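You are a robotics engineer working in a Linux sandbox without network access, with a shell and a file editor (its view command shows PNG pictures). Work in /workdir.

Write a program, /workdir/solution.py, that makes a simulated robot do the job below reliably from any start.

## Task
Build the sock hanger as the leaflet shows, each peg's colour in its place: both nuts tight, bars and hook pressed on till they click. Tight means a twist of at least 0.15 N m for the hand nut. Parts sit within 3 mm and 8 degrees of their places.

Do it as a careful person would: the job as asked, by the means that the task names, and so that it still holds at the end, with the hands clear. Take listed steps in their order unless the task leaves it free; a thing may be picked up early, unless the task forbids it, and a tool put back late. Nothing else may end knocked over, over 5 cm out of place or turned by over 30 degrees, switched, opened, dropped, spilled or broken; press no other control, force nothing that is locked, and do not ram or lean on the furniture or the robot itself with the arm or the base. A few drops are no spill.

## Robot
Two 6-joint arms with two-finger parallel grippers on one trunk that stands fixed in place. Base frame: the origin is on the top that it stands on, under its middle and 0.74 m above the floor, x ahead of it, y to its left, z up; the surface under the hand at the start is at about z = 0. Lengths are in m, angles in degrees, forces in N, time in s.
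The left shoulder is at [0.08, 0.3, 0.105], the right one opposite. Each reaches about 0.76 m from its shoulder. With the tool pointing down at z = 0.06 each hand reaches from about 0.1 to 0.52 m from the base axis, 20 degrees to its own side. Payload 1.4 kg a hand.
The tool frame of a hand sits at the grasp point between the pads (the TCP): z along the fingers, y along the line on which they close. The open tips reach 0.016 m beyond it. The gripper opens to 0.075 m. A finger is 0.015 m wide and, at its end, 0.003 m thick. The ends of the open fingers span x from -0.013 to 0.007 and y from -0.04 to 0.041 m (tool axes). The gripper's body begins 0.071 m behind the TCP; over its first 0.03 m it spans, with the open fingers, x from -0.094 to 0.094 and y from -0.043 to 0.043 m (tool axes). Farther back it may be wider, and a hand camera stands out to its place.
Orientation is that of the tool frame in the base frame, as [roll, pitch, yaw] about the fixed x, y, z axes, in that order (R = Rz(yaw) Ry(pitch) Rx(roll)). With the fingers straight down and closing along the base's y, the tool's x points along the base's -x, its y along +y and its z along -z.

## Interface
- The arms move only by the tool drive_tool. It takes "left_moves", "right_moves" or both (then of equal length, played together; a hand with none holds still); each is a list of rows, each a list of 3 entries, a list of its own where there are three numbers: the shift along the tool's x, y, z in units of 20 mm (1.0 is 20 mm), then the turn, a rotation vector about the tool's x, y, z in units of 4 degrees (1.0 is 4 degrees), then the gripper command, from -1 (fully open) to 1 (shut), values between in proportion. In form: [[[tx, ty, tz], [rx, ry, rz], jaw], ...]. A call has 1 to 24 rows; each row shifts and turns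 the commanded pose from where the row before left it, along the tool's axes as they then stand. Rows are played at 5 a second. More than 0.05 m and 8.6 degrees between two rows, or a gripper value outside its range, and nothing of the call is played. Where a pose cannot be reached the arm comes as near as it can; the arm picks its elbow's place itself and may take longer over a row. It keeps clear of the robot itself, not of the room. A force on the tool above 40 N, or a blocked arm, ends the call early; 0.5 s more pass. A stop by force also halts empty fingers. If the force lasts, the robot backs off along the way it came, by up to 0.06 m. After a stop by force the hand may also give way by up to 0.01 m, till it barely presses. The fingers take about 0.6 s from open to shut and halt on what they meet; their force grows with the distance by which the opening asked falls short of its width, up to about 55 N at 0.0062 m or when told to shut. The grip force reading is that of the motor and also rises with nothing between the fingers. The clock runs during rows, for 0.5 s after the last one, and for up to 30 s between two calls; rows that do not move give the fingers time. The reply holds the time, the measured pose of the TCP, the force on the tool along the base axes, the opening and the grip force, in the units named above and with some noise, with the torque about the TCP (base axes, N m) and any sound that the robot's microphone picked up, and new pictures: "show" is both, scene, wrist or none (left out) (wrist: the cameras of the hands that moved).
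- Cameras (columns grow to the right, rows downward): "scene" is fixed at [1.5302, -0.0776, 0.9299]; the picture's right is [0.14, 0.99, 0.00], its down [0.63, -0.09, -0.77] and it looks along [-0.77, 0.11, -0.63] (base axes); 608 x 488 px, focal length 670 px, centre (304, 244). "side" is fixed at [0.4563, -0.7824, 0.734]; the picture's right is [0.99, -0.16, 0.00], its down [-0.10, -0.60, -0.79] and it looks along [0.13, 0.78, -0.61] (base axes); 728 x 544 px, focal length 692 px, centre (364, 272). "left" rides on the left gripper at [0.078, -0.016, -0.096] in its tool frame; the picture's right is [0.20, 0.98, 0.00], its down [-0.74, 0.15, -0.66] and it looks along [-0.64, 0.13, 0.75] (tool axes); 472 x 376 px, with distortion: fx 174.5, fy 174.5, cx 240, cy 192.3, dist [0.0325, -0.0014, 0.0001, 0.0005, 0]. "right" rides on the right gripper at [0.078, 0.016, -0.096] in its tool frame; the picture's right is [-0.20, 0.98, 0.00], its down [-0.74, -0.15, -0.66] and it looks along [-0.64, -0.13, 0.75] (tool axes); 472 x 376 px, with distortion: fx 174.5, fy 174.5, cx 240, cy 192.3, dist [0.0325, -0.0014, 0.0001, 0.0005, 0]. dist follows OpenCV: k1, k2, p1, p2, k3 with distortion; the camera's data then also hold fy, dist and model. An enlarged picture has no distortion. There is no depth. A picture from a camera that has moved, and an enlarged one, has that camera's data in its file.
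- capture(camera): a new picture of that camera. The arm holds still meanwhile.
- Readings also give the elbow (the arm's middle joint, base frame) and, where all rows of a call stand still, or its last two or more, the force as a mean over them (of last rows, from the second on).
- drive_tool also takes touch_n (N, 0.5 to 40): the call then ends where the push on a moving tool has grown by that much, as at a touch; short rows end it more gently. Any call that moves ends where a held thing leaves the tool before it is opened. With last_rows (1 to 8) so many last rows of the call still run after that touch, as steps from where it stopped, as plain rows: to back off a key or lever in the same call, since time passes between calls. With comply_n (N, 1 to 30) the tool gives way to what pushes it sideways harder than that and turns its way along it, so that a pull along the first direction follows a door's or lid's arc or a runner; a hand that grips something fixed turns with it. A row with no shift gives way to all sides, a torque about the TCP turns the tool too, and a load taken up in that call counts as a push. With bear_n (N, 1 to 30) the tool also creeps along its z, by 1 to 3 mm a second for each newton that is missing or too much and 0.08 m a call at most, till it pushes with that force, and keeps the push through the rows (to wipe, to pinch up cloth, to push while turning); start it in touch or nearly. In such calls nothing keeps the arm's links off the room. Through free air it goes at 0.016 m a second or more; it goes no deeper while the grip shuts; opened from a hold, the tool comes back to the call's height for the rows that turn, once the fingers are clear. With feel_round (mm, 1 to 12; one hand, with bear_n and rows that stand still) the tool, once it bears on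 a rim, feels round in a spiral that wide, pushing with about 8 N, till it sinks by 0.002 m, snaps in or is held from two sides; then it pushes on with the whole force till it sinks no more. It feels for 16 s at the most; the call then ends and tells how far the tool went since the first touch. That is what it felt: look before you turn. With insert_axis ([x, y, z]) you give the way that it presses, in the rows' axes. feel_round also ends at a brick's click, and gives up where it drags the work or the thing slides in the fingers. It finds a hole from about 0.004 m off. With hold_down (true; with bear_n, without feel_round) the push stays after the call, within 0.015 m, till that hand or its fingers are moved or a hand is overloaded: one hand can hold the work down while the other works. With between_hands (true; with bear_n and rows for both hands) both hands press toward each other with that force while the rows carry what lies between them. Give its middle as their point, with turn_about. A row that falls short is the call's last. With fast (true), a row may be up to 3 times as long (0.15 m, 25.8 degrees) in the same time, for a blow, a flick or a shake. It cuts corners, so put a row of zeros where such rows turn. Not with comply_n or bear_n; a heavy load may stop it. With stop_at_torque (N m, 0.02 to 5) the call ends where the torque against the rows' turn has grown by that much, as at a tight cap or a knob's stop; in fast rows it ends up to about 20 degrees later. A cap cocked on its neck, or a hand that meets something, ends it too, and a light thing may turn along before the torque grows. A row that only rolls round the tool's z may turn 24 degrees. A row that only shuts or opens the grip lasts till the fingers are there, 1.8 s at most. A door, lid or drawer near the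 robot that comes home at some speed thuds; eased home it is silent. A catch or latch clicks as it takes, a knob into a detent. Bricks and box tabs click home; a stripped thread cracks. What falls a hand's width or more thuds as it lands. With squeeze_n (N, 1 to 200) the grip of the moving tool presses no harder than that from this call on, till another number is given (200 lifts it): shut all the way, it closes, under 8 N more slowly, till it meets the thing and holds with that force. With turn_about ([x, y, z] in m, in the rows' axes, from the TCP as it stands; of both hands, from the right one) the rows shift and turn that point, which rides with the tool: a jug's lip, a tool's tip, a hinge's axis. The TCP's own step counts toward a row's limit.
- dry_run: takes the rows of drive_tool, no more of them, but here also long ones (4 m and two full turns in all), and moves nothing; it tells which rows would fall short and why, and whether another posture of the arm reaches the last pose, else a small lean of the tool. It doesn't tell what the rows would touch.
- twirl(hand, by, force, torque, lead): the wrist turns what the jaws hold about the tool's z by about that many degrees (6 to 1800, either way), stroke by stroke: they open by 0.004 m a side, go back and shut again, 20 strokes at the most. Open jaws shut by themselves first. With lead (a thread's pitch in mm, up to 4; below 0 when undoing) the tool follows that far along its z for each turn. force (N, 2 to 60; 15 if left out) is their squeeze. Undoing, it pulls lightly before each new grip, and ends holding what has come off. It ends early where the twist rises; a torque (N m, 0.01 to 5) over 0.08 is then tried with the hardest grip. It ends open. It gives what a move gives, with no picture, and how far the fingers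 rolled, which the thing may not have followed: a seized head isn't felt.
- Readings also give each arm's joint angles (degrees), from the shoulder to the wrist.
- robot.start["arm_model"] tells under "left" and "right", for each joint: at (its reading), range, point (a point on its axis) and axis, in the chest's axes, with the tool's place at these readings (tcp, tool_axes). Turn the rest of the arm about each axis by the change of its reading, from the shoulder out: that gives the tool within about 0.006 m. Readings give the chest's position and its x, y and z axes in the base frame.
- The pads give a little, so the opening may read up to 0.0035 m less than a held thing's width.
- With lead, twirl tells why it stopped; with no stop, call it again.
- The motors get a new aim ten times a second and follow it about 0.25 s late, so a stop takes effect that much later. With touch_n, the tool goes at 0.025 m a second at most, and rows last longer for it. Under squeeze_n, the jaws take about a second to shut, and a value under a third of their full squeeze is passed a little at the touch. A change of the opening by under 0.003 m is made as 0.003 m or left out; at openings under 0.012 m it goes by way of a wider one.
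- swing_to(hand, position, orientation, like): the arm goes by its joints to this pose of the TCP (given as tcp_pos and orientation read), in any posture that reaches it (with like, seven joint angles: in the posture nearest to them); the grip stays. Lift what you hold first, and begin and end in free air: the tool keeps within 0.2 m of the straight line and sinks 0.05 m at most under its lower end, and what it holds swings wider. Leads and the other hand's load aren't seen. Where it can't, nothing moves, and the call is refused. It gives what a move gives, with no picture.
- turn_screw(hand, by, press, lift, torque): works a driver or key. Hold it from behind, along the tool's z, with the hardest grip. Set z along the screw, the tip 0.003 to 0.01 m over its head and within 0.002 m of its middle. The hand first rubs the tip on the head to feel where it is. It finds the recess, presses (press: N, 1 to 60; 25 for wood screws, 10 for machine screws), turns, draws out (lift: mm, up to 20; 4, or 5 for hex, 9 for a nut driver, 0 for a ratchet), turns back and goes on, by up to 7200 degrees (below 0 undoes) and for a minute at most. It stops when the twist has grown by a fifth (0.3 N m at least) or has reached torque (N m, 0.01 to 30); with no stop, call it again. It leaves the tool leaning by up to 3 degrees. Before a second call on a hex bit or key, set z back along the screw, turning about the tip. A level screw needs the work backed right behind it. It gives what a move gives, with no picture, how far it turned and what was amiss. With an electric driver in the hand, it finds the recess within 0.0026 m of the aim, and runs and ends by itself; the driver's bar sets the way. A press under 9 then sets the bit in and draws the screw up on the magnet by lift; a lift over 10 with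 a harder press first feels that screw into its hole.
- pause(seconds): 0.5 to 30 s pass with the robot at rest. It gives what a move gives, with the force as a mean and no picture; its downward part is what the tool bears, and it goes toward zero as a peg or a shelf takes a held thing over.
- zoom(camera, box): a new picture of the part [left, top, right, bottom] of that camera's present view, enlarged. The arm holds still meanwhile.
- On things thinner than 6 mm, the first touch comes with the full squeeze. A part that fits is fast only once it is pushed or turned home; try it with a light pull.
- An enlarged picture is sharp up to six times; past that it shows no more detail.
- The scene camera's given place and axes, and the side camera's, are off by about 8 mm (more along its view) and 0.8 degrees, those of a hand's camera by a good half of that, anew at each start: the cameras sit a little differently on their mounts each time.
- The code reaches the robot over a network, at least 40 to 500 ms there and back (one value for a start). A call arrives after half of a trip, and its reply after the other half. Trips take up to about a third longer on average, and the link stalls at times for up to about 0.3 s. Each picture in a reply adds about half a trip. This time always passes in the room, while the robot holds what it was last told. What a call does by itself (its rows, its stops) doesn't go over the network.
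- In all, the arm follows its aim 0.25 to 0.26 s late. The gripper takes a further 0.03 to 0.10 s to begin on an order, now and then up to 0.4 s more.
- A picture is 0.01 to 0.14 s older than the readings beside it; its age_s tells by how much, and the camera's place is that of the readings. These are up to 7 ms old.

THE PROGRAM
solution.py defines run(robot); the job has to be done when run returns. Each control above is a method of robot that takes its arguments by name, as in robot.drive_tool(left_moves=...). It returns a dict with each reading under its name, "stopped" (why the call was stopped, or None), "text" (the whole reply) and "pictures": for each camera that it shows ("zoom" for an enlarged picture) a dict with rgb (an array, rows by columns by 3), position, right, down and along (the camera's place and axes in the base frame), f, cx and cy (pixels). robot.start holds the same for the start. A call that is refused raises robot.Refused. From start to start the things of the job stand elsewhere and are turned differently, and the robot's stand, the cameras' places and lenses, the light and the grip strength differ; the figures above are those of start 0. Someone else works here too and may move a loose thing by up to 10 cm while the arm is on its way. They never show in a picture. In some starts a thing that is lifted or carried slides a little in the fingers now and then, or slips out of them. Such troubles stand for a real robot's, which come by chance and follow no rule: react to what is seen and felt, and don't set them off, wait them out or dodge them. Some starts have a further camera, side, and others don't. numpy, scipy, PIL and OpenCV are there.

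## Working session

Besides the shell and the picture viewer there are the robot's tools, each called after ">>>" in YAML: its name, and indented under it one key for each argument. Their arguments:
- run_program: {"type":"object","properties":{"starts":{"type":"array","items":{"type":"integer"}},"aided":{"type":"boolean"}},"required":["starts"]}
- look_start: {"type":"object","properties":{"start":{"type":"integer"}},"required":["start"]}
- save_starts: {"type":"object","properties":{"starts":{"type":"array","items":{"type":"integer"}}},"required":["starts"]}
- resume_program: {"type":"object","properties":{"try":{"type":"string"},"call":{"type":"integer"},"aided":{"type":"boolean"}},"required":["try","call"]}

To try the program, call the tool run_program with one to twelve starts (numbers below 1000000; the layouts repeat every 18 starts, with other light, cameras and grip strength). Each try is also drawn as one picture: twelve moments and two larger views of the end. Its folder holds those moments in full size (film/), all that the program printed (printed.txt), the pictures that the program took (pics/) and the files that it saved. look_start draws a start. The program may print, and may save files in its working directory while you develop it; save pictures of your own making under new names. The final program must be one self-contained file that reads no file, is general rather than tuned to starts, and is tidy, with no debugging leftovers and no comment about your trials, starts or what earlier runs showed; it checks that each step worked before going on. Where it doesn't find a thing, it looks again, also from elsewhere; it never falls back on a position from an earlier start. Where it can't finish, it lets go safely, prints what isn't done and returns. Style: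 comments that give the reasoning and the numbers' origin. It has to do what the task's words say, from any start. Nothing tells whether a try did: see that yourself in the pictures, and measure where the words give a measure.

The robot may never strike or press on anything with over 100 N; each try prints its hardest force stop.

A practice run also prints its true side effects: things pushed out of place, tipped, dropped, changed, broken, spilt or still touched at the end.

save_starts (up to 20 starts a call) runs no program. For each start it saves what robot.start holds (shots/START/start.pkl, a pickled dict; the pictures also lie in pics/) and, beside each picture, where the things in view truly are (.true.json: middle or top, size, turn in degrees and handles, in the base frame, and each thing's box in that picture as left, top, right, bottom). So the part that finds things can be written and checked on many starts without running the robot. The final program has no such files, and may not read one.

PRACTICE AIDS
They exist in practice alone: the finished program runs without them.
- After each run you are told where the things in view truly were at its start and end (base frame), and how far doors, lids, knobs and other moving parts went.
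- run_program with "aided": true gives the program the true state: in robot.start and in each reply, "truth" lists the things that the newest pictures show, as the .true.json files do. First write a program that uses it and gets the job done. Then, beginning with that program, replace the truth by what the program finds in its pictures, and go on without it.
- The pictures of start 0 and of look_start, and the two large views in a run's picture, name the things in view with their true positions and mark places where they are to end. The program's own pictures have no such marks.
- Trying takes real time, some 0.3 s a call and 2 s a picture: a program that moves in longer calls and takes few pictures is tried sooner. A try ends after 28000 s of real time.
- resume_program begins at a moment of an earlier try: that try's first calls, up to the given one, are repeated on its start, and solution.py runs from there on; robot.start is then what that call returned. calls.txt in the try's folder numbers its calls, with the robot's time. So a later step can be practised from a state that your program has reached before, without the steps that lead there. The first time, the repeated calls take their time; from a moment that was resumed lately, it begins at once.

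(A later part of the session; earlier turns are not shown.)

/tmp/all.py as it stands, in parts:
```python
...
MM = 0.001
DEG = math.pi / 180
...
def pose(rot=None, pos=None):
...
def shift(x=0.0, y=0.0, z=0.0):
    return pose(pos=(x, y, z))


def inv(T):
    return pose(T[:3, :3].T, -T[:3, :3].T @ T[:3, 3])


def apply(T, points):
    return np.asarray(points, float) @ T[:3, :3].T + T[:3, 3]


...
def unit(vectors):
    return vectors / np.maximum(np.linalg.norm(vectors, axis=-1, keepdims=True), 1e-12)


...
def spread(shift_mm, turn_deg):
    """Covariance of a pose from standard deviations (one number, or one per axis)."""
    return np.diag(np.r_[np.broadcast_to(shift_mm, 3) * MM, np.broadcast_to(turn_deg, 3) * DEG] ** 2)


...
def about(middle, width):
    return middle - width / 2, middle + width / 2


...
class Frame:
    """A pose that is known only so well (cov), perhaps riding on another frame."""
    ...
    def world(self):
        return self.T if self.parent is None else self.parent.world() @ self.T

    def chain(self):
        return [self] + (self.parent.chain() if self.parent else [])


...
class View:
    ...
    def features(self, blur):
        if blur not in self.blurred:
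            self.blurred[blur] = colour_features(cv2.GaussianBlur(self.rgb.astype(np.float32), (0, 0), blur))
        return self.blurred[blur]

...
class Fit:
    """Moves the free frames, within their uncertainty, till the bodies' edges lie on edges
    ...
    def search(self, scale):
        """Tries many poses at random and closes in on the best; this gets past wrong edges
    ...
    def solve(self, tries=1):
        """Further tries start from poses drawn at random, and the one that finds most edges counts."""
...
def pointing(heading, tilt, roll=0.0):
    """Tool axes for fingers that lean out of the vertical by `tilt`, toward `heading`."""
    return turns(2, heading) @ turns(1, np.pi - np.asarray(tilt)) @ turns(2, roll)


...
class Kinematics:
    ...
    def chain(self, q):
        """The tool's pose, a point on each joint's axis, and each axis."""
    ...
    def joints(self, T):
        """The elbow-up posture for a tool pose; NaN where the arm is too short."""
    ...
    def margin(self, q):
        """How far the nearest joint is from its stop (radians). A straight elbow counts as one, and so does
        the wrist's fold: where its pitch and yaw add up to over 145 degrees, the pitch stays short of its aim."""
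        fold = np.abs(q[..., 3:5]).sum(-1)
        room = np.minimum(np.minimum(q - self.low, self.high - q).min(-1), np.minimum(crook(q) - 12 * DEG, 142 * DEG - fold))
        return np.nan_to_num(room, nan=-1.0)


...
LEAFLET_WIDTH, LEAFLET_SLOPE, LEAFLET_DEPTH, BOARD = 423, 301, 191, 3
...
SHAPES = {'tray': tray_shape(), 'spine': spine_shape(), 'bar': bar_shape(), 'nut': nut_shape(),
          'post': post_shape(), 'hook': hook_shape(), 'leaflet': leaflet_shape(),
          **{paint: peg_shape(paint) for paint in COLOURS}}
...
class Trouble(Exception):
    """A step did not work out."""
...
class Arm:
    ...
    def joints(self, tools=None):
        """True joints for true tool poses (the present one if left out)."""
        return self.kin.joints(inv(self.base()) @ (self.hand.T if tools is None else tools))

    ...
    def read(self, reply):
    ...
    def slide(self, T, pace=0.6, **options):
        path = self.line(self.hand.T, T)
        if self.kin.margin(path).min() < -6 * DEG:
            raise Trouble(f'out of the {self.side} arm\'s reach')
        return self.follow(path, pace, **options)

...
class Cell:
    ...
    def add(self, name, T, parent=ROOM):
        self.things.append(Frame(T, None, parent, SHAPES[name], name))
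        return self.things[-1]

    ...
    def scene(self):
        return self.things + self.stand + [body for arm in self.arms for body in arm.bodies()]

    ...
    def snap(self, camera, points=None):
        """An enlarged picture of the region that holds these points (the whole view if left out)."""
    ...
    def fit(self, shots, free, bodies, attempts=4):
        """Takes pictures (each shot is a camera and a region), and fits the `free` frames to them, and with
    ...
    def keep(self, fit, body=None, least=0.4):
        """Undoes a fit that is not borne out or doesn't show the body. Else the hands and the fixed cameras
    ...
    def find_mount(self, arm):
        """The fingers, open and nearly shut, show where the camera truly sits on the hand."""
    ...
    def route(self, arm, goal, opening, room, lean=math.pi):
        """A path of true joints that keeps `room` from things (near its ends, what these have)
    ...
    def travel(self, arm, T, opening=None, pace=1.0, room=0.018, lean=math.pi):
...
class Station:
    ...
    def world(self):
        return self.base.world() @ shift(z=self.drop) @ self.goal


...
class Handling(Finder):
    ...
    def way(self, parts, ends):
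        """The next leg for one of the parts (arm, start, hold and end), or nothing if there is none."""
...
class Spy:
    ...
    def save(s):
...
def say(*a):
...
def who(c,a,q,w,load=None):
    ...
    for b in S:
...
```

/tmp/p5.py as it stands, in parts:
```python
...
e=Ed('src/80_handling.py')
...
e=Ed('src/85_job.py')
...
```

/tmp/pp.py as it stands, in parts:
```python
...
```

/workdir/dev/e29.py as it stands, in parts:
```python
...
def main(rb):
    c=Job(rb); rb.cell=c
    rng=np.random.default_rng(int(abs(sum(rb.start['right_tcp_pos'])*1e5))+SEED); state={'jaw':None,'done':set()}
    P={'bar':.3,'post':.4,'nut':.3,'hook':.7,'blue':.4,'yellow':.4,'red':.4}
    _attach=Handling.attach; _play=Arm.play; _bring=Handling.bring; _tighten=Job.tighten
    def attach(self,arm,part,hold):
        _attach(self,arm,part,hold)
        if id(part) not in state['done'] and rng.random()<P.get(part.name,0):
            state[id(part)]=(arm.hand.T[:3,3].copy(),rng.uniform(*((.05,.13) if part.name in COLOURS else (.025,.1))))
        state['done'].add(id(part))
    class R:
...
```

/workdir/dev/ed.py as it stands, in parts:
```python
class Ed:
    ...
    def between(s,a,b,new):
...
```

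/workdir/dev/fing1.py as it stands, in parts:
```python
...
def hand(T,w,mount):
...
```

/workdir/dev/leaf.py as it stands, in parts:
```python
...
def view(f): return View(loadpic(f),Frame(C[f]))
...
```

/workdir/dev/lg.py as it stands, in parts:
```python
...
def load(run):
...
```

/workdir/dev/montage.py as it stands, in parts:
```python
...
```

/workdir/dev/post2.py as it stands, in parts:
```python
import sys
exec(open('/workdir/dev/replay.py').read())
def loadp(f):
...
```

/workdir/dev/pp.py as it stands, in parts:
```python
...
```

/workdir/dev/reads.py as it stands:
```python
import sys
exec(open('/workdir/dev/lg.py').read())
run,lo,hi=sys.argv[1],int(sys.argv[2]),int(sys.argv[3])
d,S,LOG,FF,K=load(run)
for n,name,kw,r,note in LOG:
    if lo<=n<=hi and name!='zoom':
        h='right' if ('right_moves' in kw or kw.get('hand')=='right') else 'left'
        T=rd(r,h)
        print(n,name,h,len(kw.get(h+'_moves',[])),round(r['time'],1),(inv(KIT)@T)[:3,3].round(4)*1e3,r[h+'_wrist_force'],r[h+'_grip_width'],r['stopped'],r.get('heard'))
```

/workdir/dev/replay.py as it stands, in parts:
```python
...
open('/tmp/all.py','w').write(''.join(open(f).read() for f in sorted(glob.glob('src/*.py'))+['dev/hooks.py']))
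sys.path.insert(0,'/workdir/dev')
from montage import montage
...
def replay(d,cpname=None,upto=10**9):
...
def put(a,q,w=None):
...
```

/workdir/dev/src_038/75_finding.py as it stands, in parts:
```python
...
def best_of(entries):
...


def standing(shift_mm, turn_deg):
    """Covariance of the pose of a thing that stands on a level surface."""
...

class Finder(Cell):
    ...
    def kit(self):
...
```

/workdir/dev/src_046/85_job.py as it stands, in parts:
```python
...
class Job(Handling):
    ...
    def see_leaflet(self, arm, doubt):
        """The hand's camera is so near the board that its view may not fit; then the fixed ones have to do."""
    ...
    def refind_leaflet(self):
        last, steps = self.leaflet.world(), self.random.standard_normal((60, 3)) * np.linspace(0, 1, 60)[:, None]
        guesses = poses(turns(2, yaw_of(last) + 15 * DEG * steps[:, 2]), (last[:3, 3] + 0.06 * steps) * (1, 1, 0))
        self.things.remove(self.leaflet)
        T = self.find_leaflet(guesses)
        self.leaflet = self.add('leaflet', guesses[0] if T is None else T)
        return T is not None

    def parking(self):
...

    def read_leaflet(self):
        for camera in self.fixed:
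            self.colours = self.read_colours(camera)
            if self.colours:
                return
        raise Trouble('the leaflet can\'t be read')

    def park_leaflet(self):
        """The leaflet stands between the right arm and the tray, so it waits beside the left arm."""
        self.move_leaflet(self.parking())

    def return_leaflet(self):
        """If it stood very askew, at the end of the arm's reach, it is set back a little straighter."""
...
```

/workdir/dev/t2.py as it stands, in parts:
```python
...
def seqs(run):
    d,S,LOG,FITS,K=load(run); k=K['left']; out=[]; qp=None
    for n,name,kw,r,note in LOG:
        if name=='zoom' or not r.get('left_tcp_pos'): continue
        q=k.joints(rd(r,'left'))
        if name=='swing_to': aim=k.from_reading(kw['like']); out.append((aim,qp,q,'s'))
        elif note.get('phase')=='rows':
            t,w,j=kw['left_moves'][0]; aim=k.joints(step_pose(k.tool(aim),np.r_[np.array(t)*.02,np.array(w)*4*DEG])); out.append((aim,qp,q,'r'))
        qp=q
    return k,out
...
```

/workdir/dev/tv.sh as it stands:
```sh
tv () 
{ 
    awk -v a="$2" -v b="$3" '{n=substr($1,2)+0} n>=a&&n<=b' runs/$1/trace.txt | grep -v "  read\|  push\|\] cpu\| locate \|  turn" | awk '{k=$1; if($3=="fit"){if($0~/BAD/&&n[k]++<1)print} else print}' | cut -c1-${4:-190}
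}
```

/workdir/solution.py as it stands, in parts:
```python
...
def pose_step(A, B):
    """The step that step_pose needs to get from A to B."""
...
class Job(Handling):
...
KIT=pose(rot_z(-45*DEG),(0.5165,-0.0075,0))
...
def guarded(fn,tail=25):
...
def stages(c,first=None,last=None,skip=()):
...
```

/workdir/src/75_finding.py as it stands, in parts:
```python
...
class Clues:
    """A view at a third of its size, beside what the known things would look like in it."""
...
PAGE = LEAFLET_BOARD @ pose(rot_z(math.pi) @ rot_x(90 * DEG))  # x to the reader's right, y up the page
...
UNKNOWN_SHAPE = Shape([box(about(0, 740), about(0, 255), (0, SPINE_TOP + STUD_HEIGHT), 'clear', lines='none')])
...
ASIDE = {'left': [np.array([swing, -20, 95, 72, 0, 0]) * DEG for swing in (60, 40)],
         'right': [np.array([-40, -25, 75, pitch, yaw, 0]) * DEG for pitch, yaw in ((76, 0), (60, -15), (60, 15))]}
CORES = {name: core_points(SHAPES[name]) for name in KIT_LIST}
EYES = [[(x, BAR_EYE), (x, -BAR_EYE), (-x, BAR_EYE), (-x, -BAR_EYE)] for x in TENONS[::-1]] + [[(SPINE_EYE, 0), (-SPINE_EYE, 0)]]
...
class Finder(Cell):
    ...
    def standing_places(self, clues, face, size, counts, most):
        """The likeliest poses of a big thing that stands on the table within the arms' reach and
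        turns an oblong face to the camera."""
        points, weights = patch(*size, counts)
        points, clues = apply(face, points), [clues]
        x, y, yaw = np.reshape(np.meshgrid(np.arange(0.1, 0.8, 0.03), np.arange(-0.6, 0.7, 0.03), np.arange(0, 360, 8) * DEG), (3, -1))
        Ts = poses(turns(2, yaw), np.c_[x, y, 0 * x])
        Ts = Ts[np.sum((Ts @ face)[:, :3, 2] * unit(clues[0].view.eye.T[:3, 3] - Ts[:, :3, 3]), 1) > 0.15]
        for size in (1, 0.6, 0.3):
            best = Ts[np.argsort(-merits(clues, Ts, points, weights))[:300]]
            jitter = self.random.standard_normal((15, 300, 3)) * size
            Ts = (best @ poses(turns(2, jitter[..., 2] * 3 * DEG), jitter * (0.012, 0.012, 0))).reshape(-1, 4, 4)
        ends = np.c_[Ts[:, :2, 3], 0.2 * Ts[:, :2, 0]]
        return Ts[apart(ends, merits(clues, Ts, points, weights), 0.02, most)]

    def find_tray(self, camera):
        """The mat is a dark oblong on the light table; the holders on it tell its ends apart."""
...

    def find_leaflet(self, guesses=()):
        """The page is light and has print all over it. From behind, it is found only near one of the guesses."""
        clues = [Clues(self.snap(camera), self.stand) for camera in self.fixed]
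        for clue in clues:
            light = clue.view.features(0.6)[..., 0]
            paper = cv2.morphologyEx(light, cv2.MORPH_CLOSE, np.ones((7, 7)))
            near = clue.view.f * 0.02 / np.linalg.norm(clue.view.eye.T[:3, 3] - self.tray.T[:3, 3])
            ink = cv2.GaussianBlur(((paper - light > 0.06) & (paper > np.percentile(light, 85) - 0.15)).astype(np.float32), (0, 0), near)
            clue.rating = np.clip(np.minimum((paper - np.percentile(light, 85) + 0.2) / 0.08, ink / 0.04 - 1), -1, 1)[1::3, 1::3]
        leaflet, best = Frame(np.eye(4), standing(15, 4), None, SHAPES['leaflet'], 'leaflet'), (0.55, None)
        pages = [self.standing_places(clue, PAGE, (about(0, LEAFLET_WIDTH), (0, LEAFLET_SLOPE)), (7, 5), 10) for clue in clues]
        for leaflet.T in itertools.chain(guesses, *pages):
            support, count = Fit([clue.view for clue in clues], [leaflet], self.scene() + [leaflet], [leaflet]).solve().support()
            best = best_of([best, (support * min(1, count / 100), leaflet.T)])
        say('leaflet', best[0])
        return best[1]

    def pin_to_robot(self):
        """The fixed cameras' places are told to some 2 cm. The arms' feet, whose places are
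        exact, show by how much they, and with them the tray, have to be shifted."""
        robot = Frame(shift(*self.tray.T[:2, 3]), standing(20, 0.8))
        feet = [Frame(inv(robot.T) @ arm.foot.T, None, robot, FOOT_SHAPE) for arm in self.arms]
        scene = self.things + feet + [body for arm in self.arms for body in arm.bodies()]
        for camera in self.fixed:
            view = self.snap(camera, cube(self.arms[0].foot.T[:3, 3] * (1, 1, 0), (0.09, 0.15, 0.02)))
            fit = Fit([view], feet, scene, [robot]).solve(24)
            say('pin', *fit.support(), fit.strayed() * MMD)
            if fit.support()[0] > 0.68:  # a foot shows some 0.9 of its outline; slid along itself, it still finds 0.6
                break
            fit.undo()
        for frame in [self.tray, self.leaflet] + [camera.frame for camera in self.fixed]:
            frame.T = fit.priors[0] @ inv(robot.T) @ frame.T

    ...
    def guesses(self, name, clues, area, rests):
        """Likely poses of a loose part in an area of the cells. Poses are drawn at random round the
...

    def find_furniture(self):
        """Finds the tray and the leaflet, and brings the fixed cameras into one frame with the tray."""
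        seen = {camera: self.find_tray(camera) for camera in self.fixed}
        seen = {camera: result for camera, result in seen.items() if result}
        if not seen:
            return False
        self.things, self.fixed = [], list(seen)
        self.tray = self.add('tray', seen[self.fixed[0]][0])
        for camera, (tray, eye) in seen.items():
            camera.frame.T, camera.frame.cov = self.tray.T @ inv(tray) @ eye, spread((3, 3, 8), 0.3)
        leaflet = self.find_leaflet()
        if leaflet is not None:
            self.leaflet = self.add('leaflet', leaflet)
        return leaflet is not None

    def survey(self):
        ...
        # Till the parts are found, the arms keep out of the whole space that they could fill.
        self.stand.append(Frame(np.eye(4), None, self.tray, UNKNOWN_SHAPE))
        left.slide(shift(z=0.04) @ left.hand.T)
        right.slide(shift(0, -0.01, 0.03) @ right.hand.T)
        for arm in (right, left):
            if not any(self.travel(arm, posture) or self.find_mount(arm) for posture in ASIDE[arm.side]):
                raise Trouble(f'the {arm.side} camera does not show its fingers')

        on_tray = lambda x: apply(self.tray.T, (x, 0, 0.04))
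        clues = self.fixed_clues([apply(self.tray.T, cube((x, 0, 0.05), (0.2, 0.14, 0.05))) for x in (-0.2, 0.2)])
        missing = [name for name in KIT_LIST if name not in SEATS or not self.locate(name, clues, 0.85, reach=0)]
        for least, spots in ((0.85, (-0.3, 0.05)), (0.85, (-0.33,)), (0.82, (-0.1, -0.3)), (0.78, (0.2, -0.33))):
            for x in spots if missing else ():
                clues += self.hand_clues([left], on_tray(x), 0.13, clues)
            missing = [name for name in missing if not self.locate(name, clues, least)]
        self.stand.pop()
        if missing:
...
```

```bash
cd /workdir; python3 - <<'EOF'
import json,glob,numpy as np,os
n=np.array([np.cos(np.radians(30))*.7071,np.cos(np.radians(30))*.7071,.5]); p=np.array([.29,-.13,.13])
for d in sorted(glob.glob('shots/*')+glob.glob('runs/046_*')):
    o=[];f=[]
    for cam in ('scene','side'):
        j=json.load(open(f'{d}/pics/000_{cam}.json')); e=np.array(j['position']); v=e-p; f.append(v@n/np.linalg.norm(v))
        o.append('%s face %.2f down %.0f f %.0f'%(e.round(2),f[-1],np.degrees(np.arcsin(-j['along'][2])),j['f']))
    if f[0]<0.57 or f[1]<-0.05: print(d,*o)
from PIL import Image
ims=[Image.open(f'/workdir/runs/046_start{s}/pics/000_{c}.png').convert('RGB').resize((560,440)) for s,c in ((28,'side'),(29,'side'),(28,'left'),(28,'right'))]
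w,h=ims[0].size
o=Image.new('RGB',(2*w,2*h))
for i,m in enumerate(ims): o.paste(m,((i%2)*w,(i//2)*h))
o.save('/workdir/view/m75.png')
EOF
```

```text
runs/046_start28 [ 0.4  -0.84  0.76] face -0.05 down 36 f 670 [0.52 0.99 0.96] face 0.88 down 41 f 747
runs/046_start29 [ 0.06 -0.47  0.97] face 0.08 down 48 f 670 [0.72 0.17 1.09] face 0.85 down 79 f 724
shots/593456 [ 0.19 -0.48  0.98] face 0.17 down 51 f 670 [0.3  0.88 1.1 ] face 0.79 down 48 f 747
shots/999999 [ 1.47 -0.54  0.86] face 0.58 down 35 f 670 [ 0.42 -0.88  0.68] face -0.11 down 31 f 747
```

View /workdir/view/m75.png

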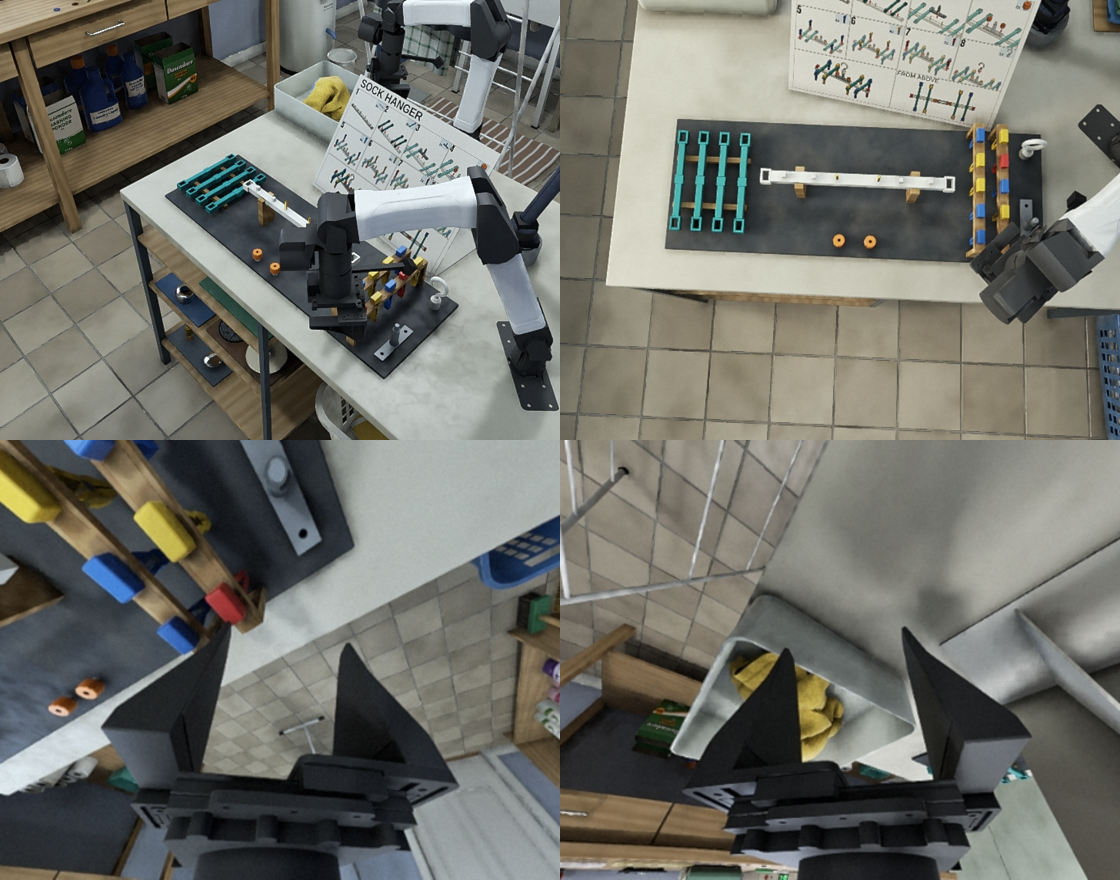

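```bash
cd /workdir; . dev/tv.sh; tv 046_start18 150 188 170 | head -30; grep "^\[17[3-9] .* fit " runs/046_start18/trace.txt | cut -c1-200; python3 dev/pp.py m76 3 046_start18:168-179 && python3 -c "
from PIL import Image; m=Image.open('/workdir/view/m76.png'); print(m.size)"; grep -h "\] leaflet [01]\.[0-9]*$" runs/04[45]_*/trace.txt | cut -d' ' -f4 | sort | cut -c1-4 | tr '\n' ' '
```

```text
[151 222s]   peck 10 seen [ 0.37 -0.09 -8.56] [-0.29 -0.4   0.24] base [-0.23 -0.09 -0.54 -0.4   0.02 -0.03]
[151 222s]   down [-0.14 -0.2   0.26  0.09 -0.08 -0.02] [0.7 0.1 0.6]
[155 225s] bar [-0.45  0.03  1.35  0.05 -0.49  0.14] spine [ 0.22 -0.18  0.24  0.15  0.07 -0.2 ]
[155 225s] plan bar 6.3 28 [('right', [347.0, 0.0, 20.0], (50, 90), 37), ('right', [135.0, -1.0, 91.0], (50, 90), 78)]
[163 235s]   grip [0.29 0.34 0.11]
[172 244s]   over [-1.89 -1.64 -0.29] aside [0. 0.] roll 0.1 crook 77
[175 245s]   peck 7 seen [ 0.52  1.21 -7.03] [-1.51 -0.09  1.13] base [-0.2  -0.2  -0.44  0.02  0.02 -0.02]
[175 245s]   down [ 0.89 -0.53  3.78  0.01 -0.11 -0.2 ] [4.1 0.  1.1]
[179 248s] bar [ 0.91  1.14 -7.86 -0.5  -8.43 -1.59] spine [-0.17 -0.42  0.05  0.22  0.05 -0.19]
[179 248s] TROUBLE the bar is not where it was left
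[182 251s] tray [ 0.04 -0.3  -0.    0.    0.    0.04]
[183 251s] strays []
[184 251s] fit 326 0.12/82 BAD[0.12] bar:2.4,1.0(0.12/82) cpu0.0
[187 255s] fit 338 0.11/121 BAD[0.02, 0.31] bar:0.9,0.4(0.11/121) cpu0.0
[188 255s] roll [ 1.79 10.87 -2.02 12.46]
[188 255s] plan bar 7.0 114 [('right', [145.0, 4.0, 96.0], (66, 89), 94), ('right', [135.0, -1.0, 91.0], (90, 66), 128)]
[175 245s] fit 308 0.91/618 right:1.1,0.2 cam:0.6,0.0 bar:1.4,1.9(0.84/213) spine:0.5,0.0(0.97/220) cpu0.1
[179 248s] fit 309 0.84/911 right:0.8,0.1 cam:0.5,0.0 bar:8.0,8.6(0.31/154) spine:0.2,0.1(0.88/224) cpu0.2
(1416, 1128)
0.55 0.55 0.55 0.67 0.84 0.84 0.84 0.84 0.85 0.85 0.87 0.88 0.89 0.91 0.91 0.92 0.92 0.92 0.93 0.93 0.93 0.93 0.94 0.95 0.95 0.97 0.97 0.98 0.98 0.99 0.99 
```

View /workdir/view/m76.png

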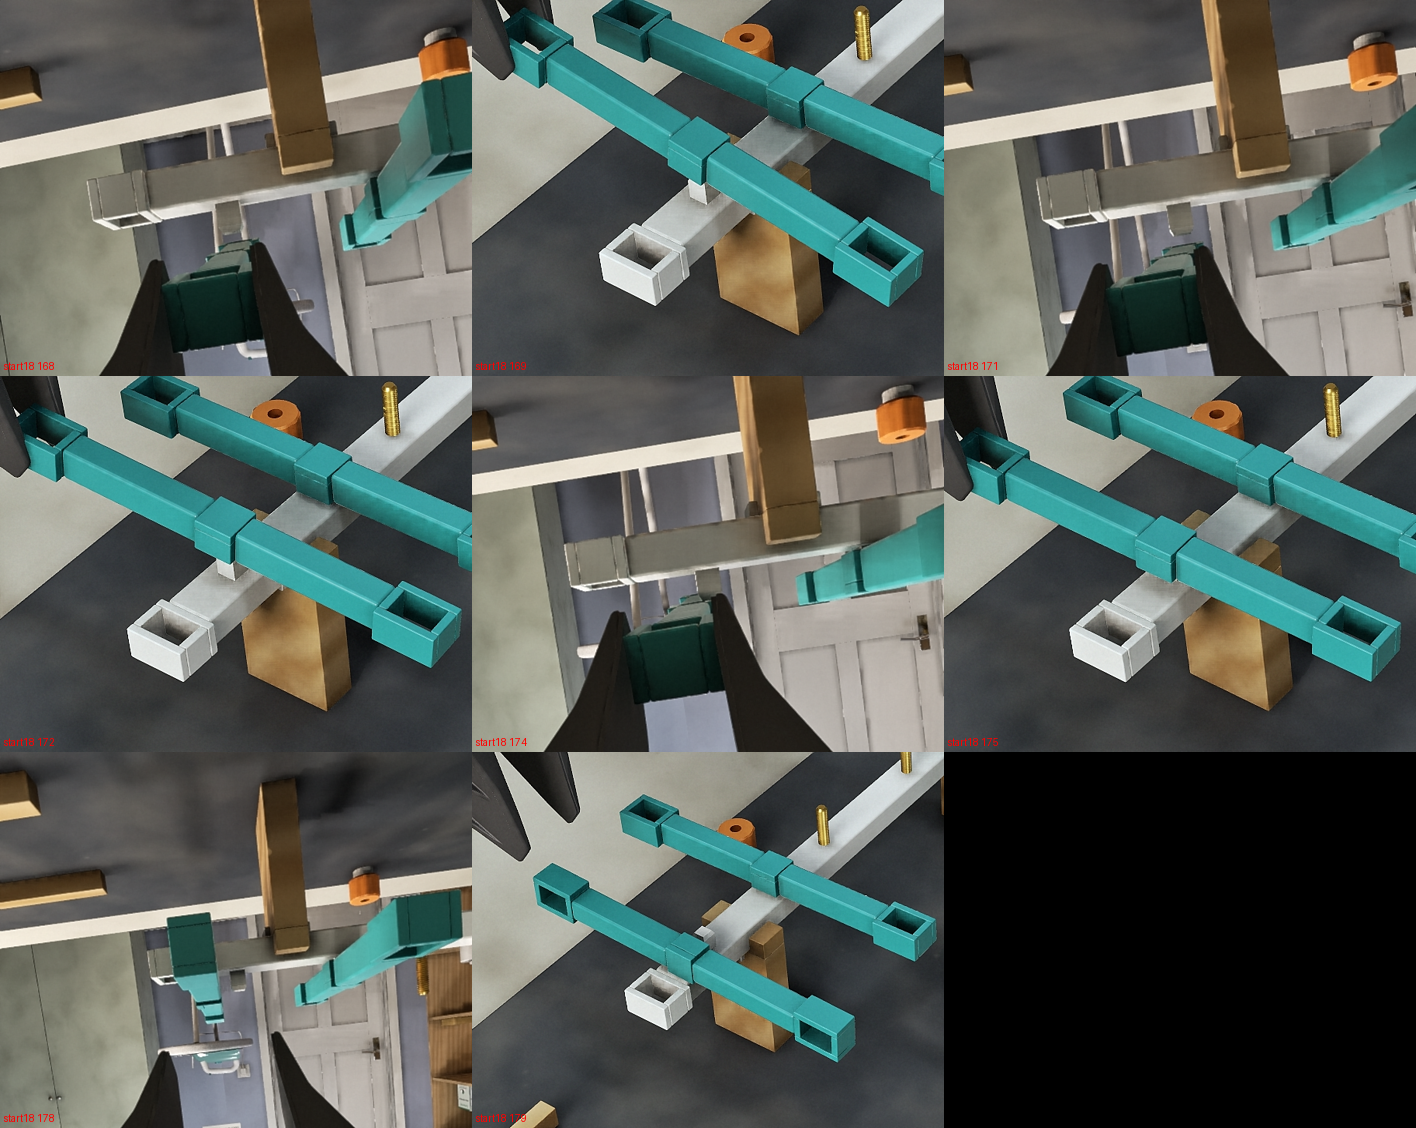

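```bash
cd /workdir; python3 - <<'EOF'
import glob,re,numpy as np
rows=[]
for f in sorted(glob.glob('runs/04[456]_*/trace.txt')):
    L=[l for l in open(f) if '] fit ' not in l]
    for i,l in enumerate(L):
        if '  down ' in l and i+1<len(L) and re.search(r'\] bar \[',L[i+1]) and 'peck' in L[i-1]:
            seen=[float(x) for x in re.search(r'seen \[([^]]*)\]',L[i-1]).group(1).split()]
            d=[float(x) for x in re.search(r'down \[([^]]*)\]',l).group(1).split()]
            b=[float(x) for x in re.search(r'bar \[([^]]*)\]',L[i+1]).group(1).split()]
            pl=[x for x in L[:i] if 'plan bar' in x][-1]
            rows.append((seen[2],d[2],b[2],'TROUBLE' in L[i+2],f[5:16],re.findall(r"\('(\w+)', \[([-\d.]+)[^(]*\((\d+)",pl)[1]))
print(len(rows))
for r in sorted(rows)[::-1][:22]: print(r)
print(np.percentile([r[0] for r in rows],[5,25,50,75,95]))
EOF
python3 dev/reads.py 046_start18 172 178 | cut -c1-220
```

```text
117
(-6.19, 2.27, 1.5, False, '045_start16', ('right', '135.0', '51'))
(-6.27, 2.66, 1.47, False, '044_start15', ('right', '135.0', '56'))
(-6.32, 3.79, 1.15, False, '045_start12', ('right', '-80.0', '56'))
(-6.56, 3.44, 1.17, False, '044_start10', ('right', '-80.0', '50'))
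(-6.56, 1.1, 1.34, False, '045_start8/', ('right', '136.0', '50'))
(-6.65, 2.09, 1.28, False, '045_start16', ('right', '81.0', '52'))
(-6.68, 1.87, 1.55, False, '044_start17', ('right', '136.0', '56'))
(-6.71, 3.01, 1.15, False, '044_start1/', ('right', '-79.0', '50'))
(-6.83, 2.54, 1.14, False, '045_start6/', ('right', '-79.0', '53'))
(-6.89, 2.84, 1.19, False, '046_start25', ('right', '80.0', '50'))
(-6.91, 2.13, 1.18, False, '046_start24', ('right', '-79.0', '56'))
(-6.96, 1.89, 1.25, False, '045_start17', ('right', '135.0', '51'))
(-7.0, 1.56, 1.39, False, '045_start8/', ('right', '-80.0', '54'))
(-7.03, 3.78, -7.86, True, '046_start18', ('right', '135.0', '50'))
(-7.06, 2.77, 1.16, False, '044_start9/', ('right', '80.0', '51'))
(-7.06, 1.72, 1.14, False, '044_start3/', ('right', '80.0', '50'))
(-7.08, 2.9, 0.82, False, '044_start14', ('right', '-79.0', '57'))
(-7.1, -1.39, 1.3, False, '045_start0/', ('right', '136.0', '51'))
(-7.15, 2.51, 1.29, False, '044_start2/', ('right', '80.0', '50'))
(-7.18, 2.93, 1.26, False, '046_start27', ('right', '-80.0', '56'))
(-7.28, 0.61, 1.16, False, '045_start3/', ('right', '80.0', '50'))
(-7.29, 1.99, 0.92, False, '044_start14', ('right', '135.0', '56'))
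[-9.182 -8.75  -8.47  -7.74  -6.674]
173 swing_to right 0 245.1 [146.6 -92.4 123.9] [4.1, 0.0, 1.1] 0.0182 None None
176 drive_tool right 1 246.7 [146.7 -92.2 124.1] [2.5, 0.9, 0.3] 0.0343 None None
177 drive_tool right 3 247.9 [145.4 -95.9 148.6] [1.1, 0.5, -0.2] 0.0343 None None
```

```bash
cd /workdir; cat > /tmp/ed1.py <<'EOF'
import sys
sys.path.insert(0,'/workdir/dev'); from ed import Ed
e=Ed('src/75_finding.py')
e.rep('''CORES = {name''','''ACROSS = pose(pointing(-95 * DEG, 35 * DEG), (0.36, 0.22, 0.36))  # here the left hand overlooks the space between the arms
CORES = {name''')
e.rep('''unit(clues[0].view.eye.T[:3, 3] - Ts[:, :3, 3])''','''unit(clues[0].view.eye.world()[:3, 3] - Ts[:, :3, 3])''')
e.between('''    def find_leaflet(self, guesses=()):''','''    def pin_to_robot(self):''','''    def find_leaflet(self, cameras, least, guesses=()):
        """The page is light and has print all over it. From behind, it is found only near one of the guesses."""
        clues = [Clues(self.snap(camera), self.stand) for camera in cameras]
        for clue in clues:
            light = clue.view.features(0.6)[..., 0]
            paper = cv2.morphologyEx(light, cv2.MORPH_CLOSE, np.ones((7, 7)))
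            near = clue.view.f * 0.02 / np.linalg.norm(clue.view.eye.world()[:3, 3] - self.tray.T[:3, 3])
            ink = cv2.GaussianBlur(((paper - light > 0.06) & (paper > np.percentile(light, 85) - 0.15)).astype(np.float32), (0, 0), near)
            clue.rating = np.clip(np.minimum((paper - np.percentile(light, 85) + 0.2) / 0.08, ink / 0.04 - 1), -1, 1)[1::3, 1::3]
        leaflet, best = Frame(np.eye(4), standing(15, 4), None, SHAPES['leaflet'], 'leaflet'), (least, None)
        pages = [self.standing_places(clue, PAGE, (about(0, LEAFLET_WIDTH), (0, LEAFLET_SLOPE)), (7, 5), 10) for clue in clues]
        for leaflet.T in itertools.chain(guesses, *pages):
            support, count = Fit([clue.view for clue in clues], [leaflet], self.scene() + [leaflet], [leaflet]).solve().support()
            best = best_of([best, (support * min(1, count / 100), leaflet.T)])
        say('leaflet', best[0])
        if best[1] is not None:
            self.leaflet = self.add('leaflet', best[1])
        return best[1] is not None

    def look_across(self):
        """Takes the left hand to a place from where it sees the leaflet's page; the tray calibrates it there."""
        left = self.arms[0]
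        self.travel(left, ACROSS, 0.02)
        self.keep(self.fit([(left.camera, None)], [], self.kit()))
        return [left.camera] + self.fixed

''')
e.rep('''        for frame in [self.tray, self.leaflet] + [camera.frame for camera in self.fixed]:''','''        for frame in self.things + [camera.frame for camera in self.fixed]:''')
e.between('''    def find_furniture(self):''','''        on_tray = lambda x''','''    def place_cameras(self):
        """Finds the tray, and brings the fixed cameras into one frame with it."""
        seen = {camera: self.find_tray(camera) for camera in self.fixed}
        seen = {camera: result for camera, result in seen.items() if result}
        if seen:
            self.fixed = list(seen)
            self.tray = self.add('tray', seen[self.fixed[0]][0])
        for camera, (tray, eye) in seen.items():
            camera.frame.T, camera.frame.cov = self.tray.T @ inv(tray) @ eye, spread((3, 3, 8), 0.3)
        return bool(seen)

    def stand_aside(self, arm):
        arm.slide(shift(0, -0.01 * (arm.side == 'right'), 0.035) @ arm.hand.T)
        for posture in ASIDE[arm.side]:
            self.travel(arm, posture)
            if self.find_mount(arm):
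                return
        raise Trouble(f'the {arm.side} camera does not show its fingers')

    def survey(self):
        """Finds everything, and calibrates the hand cameras and the left arm on the way."""
        left, right = self.arms
        for posture in (left.joints(shift(z=0.04) @ left.hand.T), self.HOME['left'], None):
            if self.place_cameras():
                break
            if posture is None:
                raise Trouble('the tray is not to be seen')
            self.travel(left, posture)
        seen = self.find_leaflet(self.fixed, 0.75)
        self.pin_to_robot()

        # Till the parts are found, the arms keep out of the whole space that they could fill.
        self.stand.append(Frame(np.eye(4), None, self.tray, UNKNOWN_SHAPE))
        self.stand_aside(left)
        if not (seen or self.find_leaflet(self.fixed, 0.75) or self.find_leaflet(self.look_across(), 0.55)):
            raise Trouble('the leaflet is not to be seen')
        self.stand_aside(right)
        self.travel(left, ASIDE['left'][0])

''')
e.save()
e=Ed('src/85_job.py')
e.rep('''        T = self.find_leaflet(guesses)
        self.leaflet = self.add('leaflet', guesses[0] if T is None else T)
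        return T is not None
''','''        if self.find_leaflet(self.fixed, 0.55, guesses):
            return True
        self.things.append(self.leaflet)
        return False
''')
e.between('''    def read_leaflet(self):''','''    def park_leaflet(self):''','''    def read_leaflet(self):
        cameras = self.fixed
        for attempt in range(3):
            if attempt:
                cameras = self.look_across()
                self.see_leaflet(self.arms[0], standing(10, 3))
            self.colours = next(filter(None, map(self.read_colours, cameras)), None)
            if self.colours:
                return
        raise Trouble('the leaflet can\\'t be read')

''')
e.save()
EOF
python3 /tmp/ed1.py; grep -n "find_furniture\|find_leaflet" src/* dev/*.py | cut -c1-140
export OMP_NUM_THREADS=1 OPENBLAS_NUM_THREADS=1; cat > /tmp/t.py <<'EOF'
exec(open('/workdir/dev/replay.py').read())
for r in ('046_start19','046_start24'):
    c=replay(r,'read'); a=c.arms[0]; q=a.joints(ACROSS); print(q/DEG,a.kin.margin(q)/DEG,who(c,a,q,.02))
    put(a,ASIDE['left'][0]); print(c.route(a,q,.02,.018) is not None); put(a,q)
    cam=a.camera; l=apply(inv(cam.frame.world())@c.leaflet.T@PAGE,np.array([(-211,0,0),(211,0,0),(211,301,0),(-211,301,0),(100,45,0)])*MM); print(cam.centre+cam.f*l[:,:2]/l[:,2:],l[:,2])
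    l=apply(inv(cam.frame.world())@c.tray.T,np.array([(-370,-127,0),(370,-127,0),(370,127,0),(-370,127,0)])*MM); print(cam.centre+cam.f*l[:,:2]/l[:,2:],l[:,2])
for r in range(18):
    S=pickle.load(open(f'shots/{r}/start.pkl','rb')); print(S['right_tcp_pos'],S['left_tcp_pos'],end='\n' if r%3==2 else '  ')
EOF
python3 /tmp/t.py
```

```text
src/75_finding.py:211:    def find_leaflet(self, cameras, least, guesses=()):
src/75_finding.py:439:        seen = self.find_leaflet(self.fixed, 0.75)
src/75_finding.py:445:        if not (seen or self.find_leaflet(self.fixed, 0.75) or self.find_leaflet(self.look_across(), 0.55)):
src/85_job.py:74:    def refind_leaflet(self):
src/85_job.py:78:        if self.find_leaflet(self.fixed, 0.55, guesses):
src/85_job.py:105:                if not self.refind_leaflet():
dev/t11.py:5:    c.find_furniture(); print(pose_step(KIT,c.tray.T)*MMD)
[-3.97   nan   nan   nan 35.18 91.72] -57.29577951308232 {}Traceback (most recent call last):
  File "/tmp/t.py", line 4, in <module>
    put(a,ASIDE['left'][0]); print(c.route(a,q,.02,.018) is not None); put(a,q)
                                   ~~~~~~~^^^^^^^^^^^^^^
  File "/tmp/all.py", line 2849, in _rt
    r=_route(self,arm,goal,opening,*a)
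  File "/tmp/all.py", line 1294, in route
    path = spaced(arch if k < len(arches) else relaxed(arch, faults), 1.5 * DEG)
  File "/tmp/all.py", line 1114, in spaced
    marks = np.linspace(0, done[-1], int(done[-1] / step) + 3)
                                     ~~~^^^^^^^^^^^^^^^^^
ValueError: cannot convert float NaN to integer
```

```bash
cd /workdir; export OMP_NUM_THREADS=1 OPENBLAS_NUM_THREADS=1; cat > /tmp/t.py <<'EOF'
exec(open('/workdir/dev/replay.py').read())
np.set_printoptions(precision=0)
c=replay('046_start24','read'); a=c.arms[0]
for q in [(0,-25,70,80,35,90),(10,-20,65,80,35,100),(10,-20,65,80,45,100),(10,-10,60,80,45,100),(15,-10,60,80,50,105),(5,-15,60,80,40,100)]:
    q=np.array(q)*DEG; put(a,q); cam=a.camera
    print(q/DEG,round(a.kin.margin(q)/DEG),who(c,a,q,.02),a.hand.T[:3,3]*1e3,cam.frame.world()[:3,3]*1e3)
    l=apply(inv(cam.frame.world())@c.leaflet.T@PAGE,np.array([(-211,0,0),(211,0,0),(211,301,0),(-211,301,0),(100,45,0)])*MM); print('  page',(cam.centre+cam.f*l[:,:2]/l[:,2:]).round().tolist(),l[:,2]*1e3)
    l=apply(inv(cam.frame.world())@c.tray.T,np.array([(-370,-127,0),(370,-127,0),(370,127,0),(-370,127,0)])*MM); print('  tray',(cam.centre+cam.f*l[:,:2]/l[:,2:]).round().tolist(),l[:,2]*1e3)
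for r in range(18):
    S=pickle.load(open(f'shots/{r}/start.pkl','rb')); print(np.array(S['right_tcp_pos'])*1e3,np.array(S['left_tcp_pos'])*1e3,end='\n' if r%3==2 else '  ')
EOF
python3 /tmp/t.py
```

```text
[  0. -25.  70.  80.  35.  90.] 8 {} [285. 237. 425.] [252. 357. 429.]
  page [[175.0, 106.0], [1.0, 77.0], [95.0, 236.0], [205.0, 180.0], [90.0, 111.0]] [657. 286. 348. 719. 393.]
  tray [[-151.0, 7.0], [211.0, 100.0], [242.0, 43.0], [-544.0, -914.0]] [179. 826. 704.  56.]
[ 10. -20.  65.  80.  35. 100.] 8 {} [316. 282. 441.] [272. 397. 456.]
  page [[166.0, 147.0], [13.0, 148.0], [91.0, 279.0], [199.0, 211.0], [88.0, 163.0]] [728. 341. 365. 752. 446.]
  tray [[-98.0, 116.0], [199.0, 138.0], [221.0, 89.0], [-180.0, -190.0]] [235. 911. 812. 137.]
[ 10. -20.  65.  80.  45. 100.] 8 {} [311. 254. 448.] [283. 375. 451.]
  page [[159.0, 111.0], [-19.0, 111.0], [93.0, 250.0], [199.0, 181.0], [73.0, 130.0]] [661. 298. 368. 730. 404.]
  tray [[-175.0, 69.0], [195.0, 101.0], [219.0, 39.0], [-721.0, -722.0]] [191. 824. 692.  60.]
[ 10. -10.  60.  80.  45. 100.] 8 {} [361. 263. 432.] [334. 384. 435.]
  page [[161.0, 118.0], [-24.0, 117.0], [78.0, 261.0], [195.0, 190.0], [70.0, 137.0]] [659. 297. 366. 728. 403.]
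  tray [[-184.0, 78.0], [200.0, 107.0], [227.0, 49.0], [-725.0, -678.0]] [190. 822. 689.  58.]
[ 15. -10.  60.  80.  50. 105.] 8 {} [362. 276. 440.] [337. 398. 442.]
  page [[156.0, 121.0], [-23.0, 134.0], [86.0, 265.0], [194.0, 189.0], [67.0, 146.0]] [667. 309. 382. 741. 414.]
  tray [[-173.0, 107.0], [193.0, 108.0], [216.0, 48.0], [-679.0, -518.0]] [202. 827. 692.  66.]
[  5. -15.  60.  80.  40. 100.] 8 {} [333. 247. 451.] [307. 368. 460.]
  page [[163.0, 119.0], [-12.0, 125.0], [93.0, 259.0], [202.0, 187.0], [76.0, 140.0]] [669. 311. 370. 728. 414.]
  tray [[-157.0, 92.0], [199.0, 107.0], [221.0, 45.0], [-623.0, -547.0]] [205. 830. 695.  70.]
[ 294. -374.  129.] [394. 294. 128.]  [ 294. -374.  130.] [398. 294. 125.]  [ 294. -375.  126.] [399. 295. 121.]
[ 294. -375.  129.] [395. 295. 129.]  [ 294. -375.  127.] [398. 295. 126.]  [ 288. -372.  128.] [399. 295. 115.]
[ 380. -408.  126.] [392. 294. 122.]  [ 293. -373.  127.] [398. 295. 115.]  [ 294. -378.  126.] [400. 295. 122.]
[ 239. -460.  126.] [398. 295. 120.]  [ 373. -405.  133.] [398. 295. 113.]  [ 302. -529.  124.] [398. 295. 117.]
[ 292. -375.  128.] [397. 294. 122.]  [ 293. -377.  129.] [394. 294. 124.]  [ 294. -374.  126.] [399. 295. 113.]
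[ 294. -378.  127.] [398. 295. 126.]  [ 294. -378.  127.] [399. 294. 114.]  [ 301. -530.  123.] [398. 296. 116.]
```

```bash
cd /workdir; cat > /tmp/ed1.py <<'EOF'
import sys
sys.path.insert(0,'/workdir/dev'); from ed import Ed
e=Ed('src/75_finding.py')
e.rep('''ACROSS = pose(pointing(-95 * DEG, 35 * DEG), (0.36, 0.22, 0.36))  # here the left hand overlooks the space between the arms''',
'''ACROSS = np.array([-8, -25, 70, 76, 32, 100]) * DEG  # the left hand then overlooks the space between the arms, from 0.4 m up''')
e.rep('''        if not (seen or self.find_leaflet(self.fixed, 0.75) or self.find_leaflet(self.look_across(), 0.55)):
            raise Trouble('the leaflet is not to be seen')
        self.stand_aside(right)
        self.travel(left, ASIDE['left'][0])
''','''        if not seen and not self.find_leaflet(self.fixed, 0.75):
            if not self.find_leaflet(self.look_across(), 0.55):
                raise Trouble('the leaflet is not to be seen')
            self.travel(left, ASIDE['left'][0])
        self.stand_aside(right)
''')
e.save()
EOF
python3 /tmp/ed1.py; cat > dev/e31.py <<'EOF'
def main(rb):
    rb.start=dict(rb.start,pictures={k:v for k,v in rb.start['pictures'].items() if k!='side'})
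    c=Job(rb); rb.cell=c
    stages(c,None,'read')
    say('END',pose_step(KIT,c.tray.T)*MMD,pose_step(KIT,c.leaflet.T)*MMD,c.colours)
run=guarded(main,1)
EOF
dev/build.sh dev/e31.py; python3 -m pyflakes solution.py 2>&1 | head -5
```

```text
python3.13: No module named pyflakes
```

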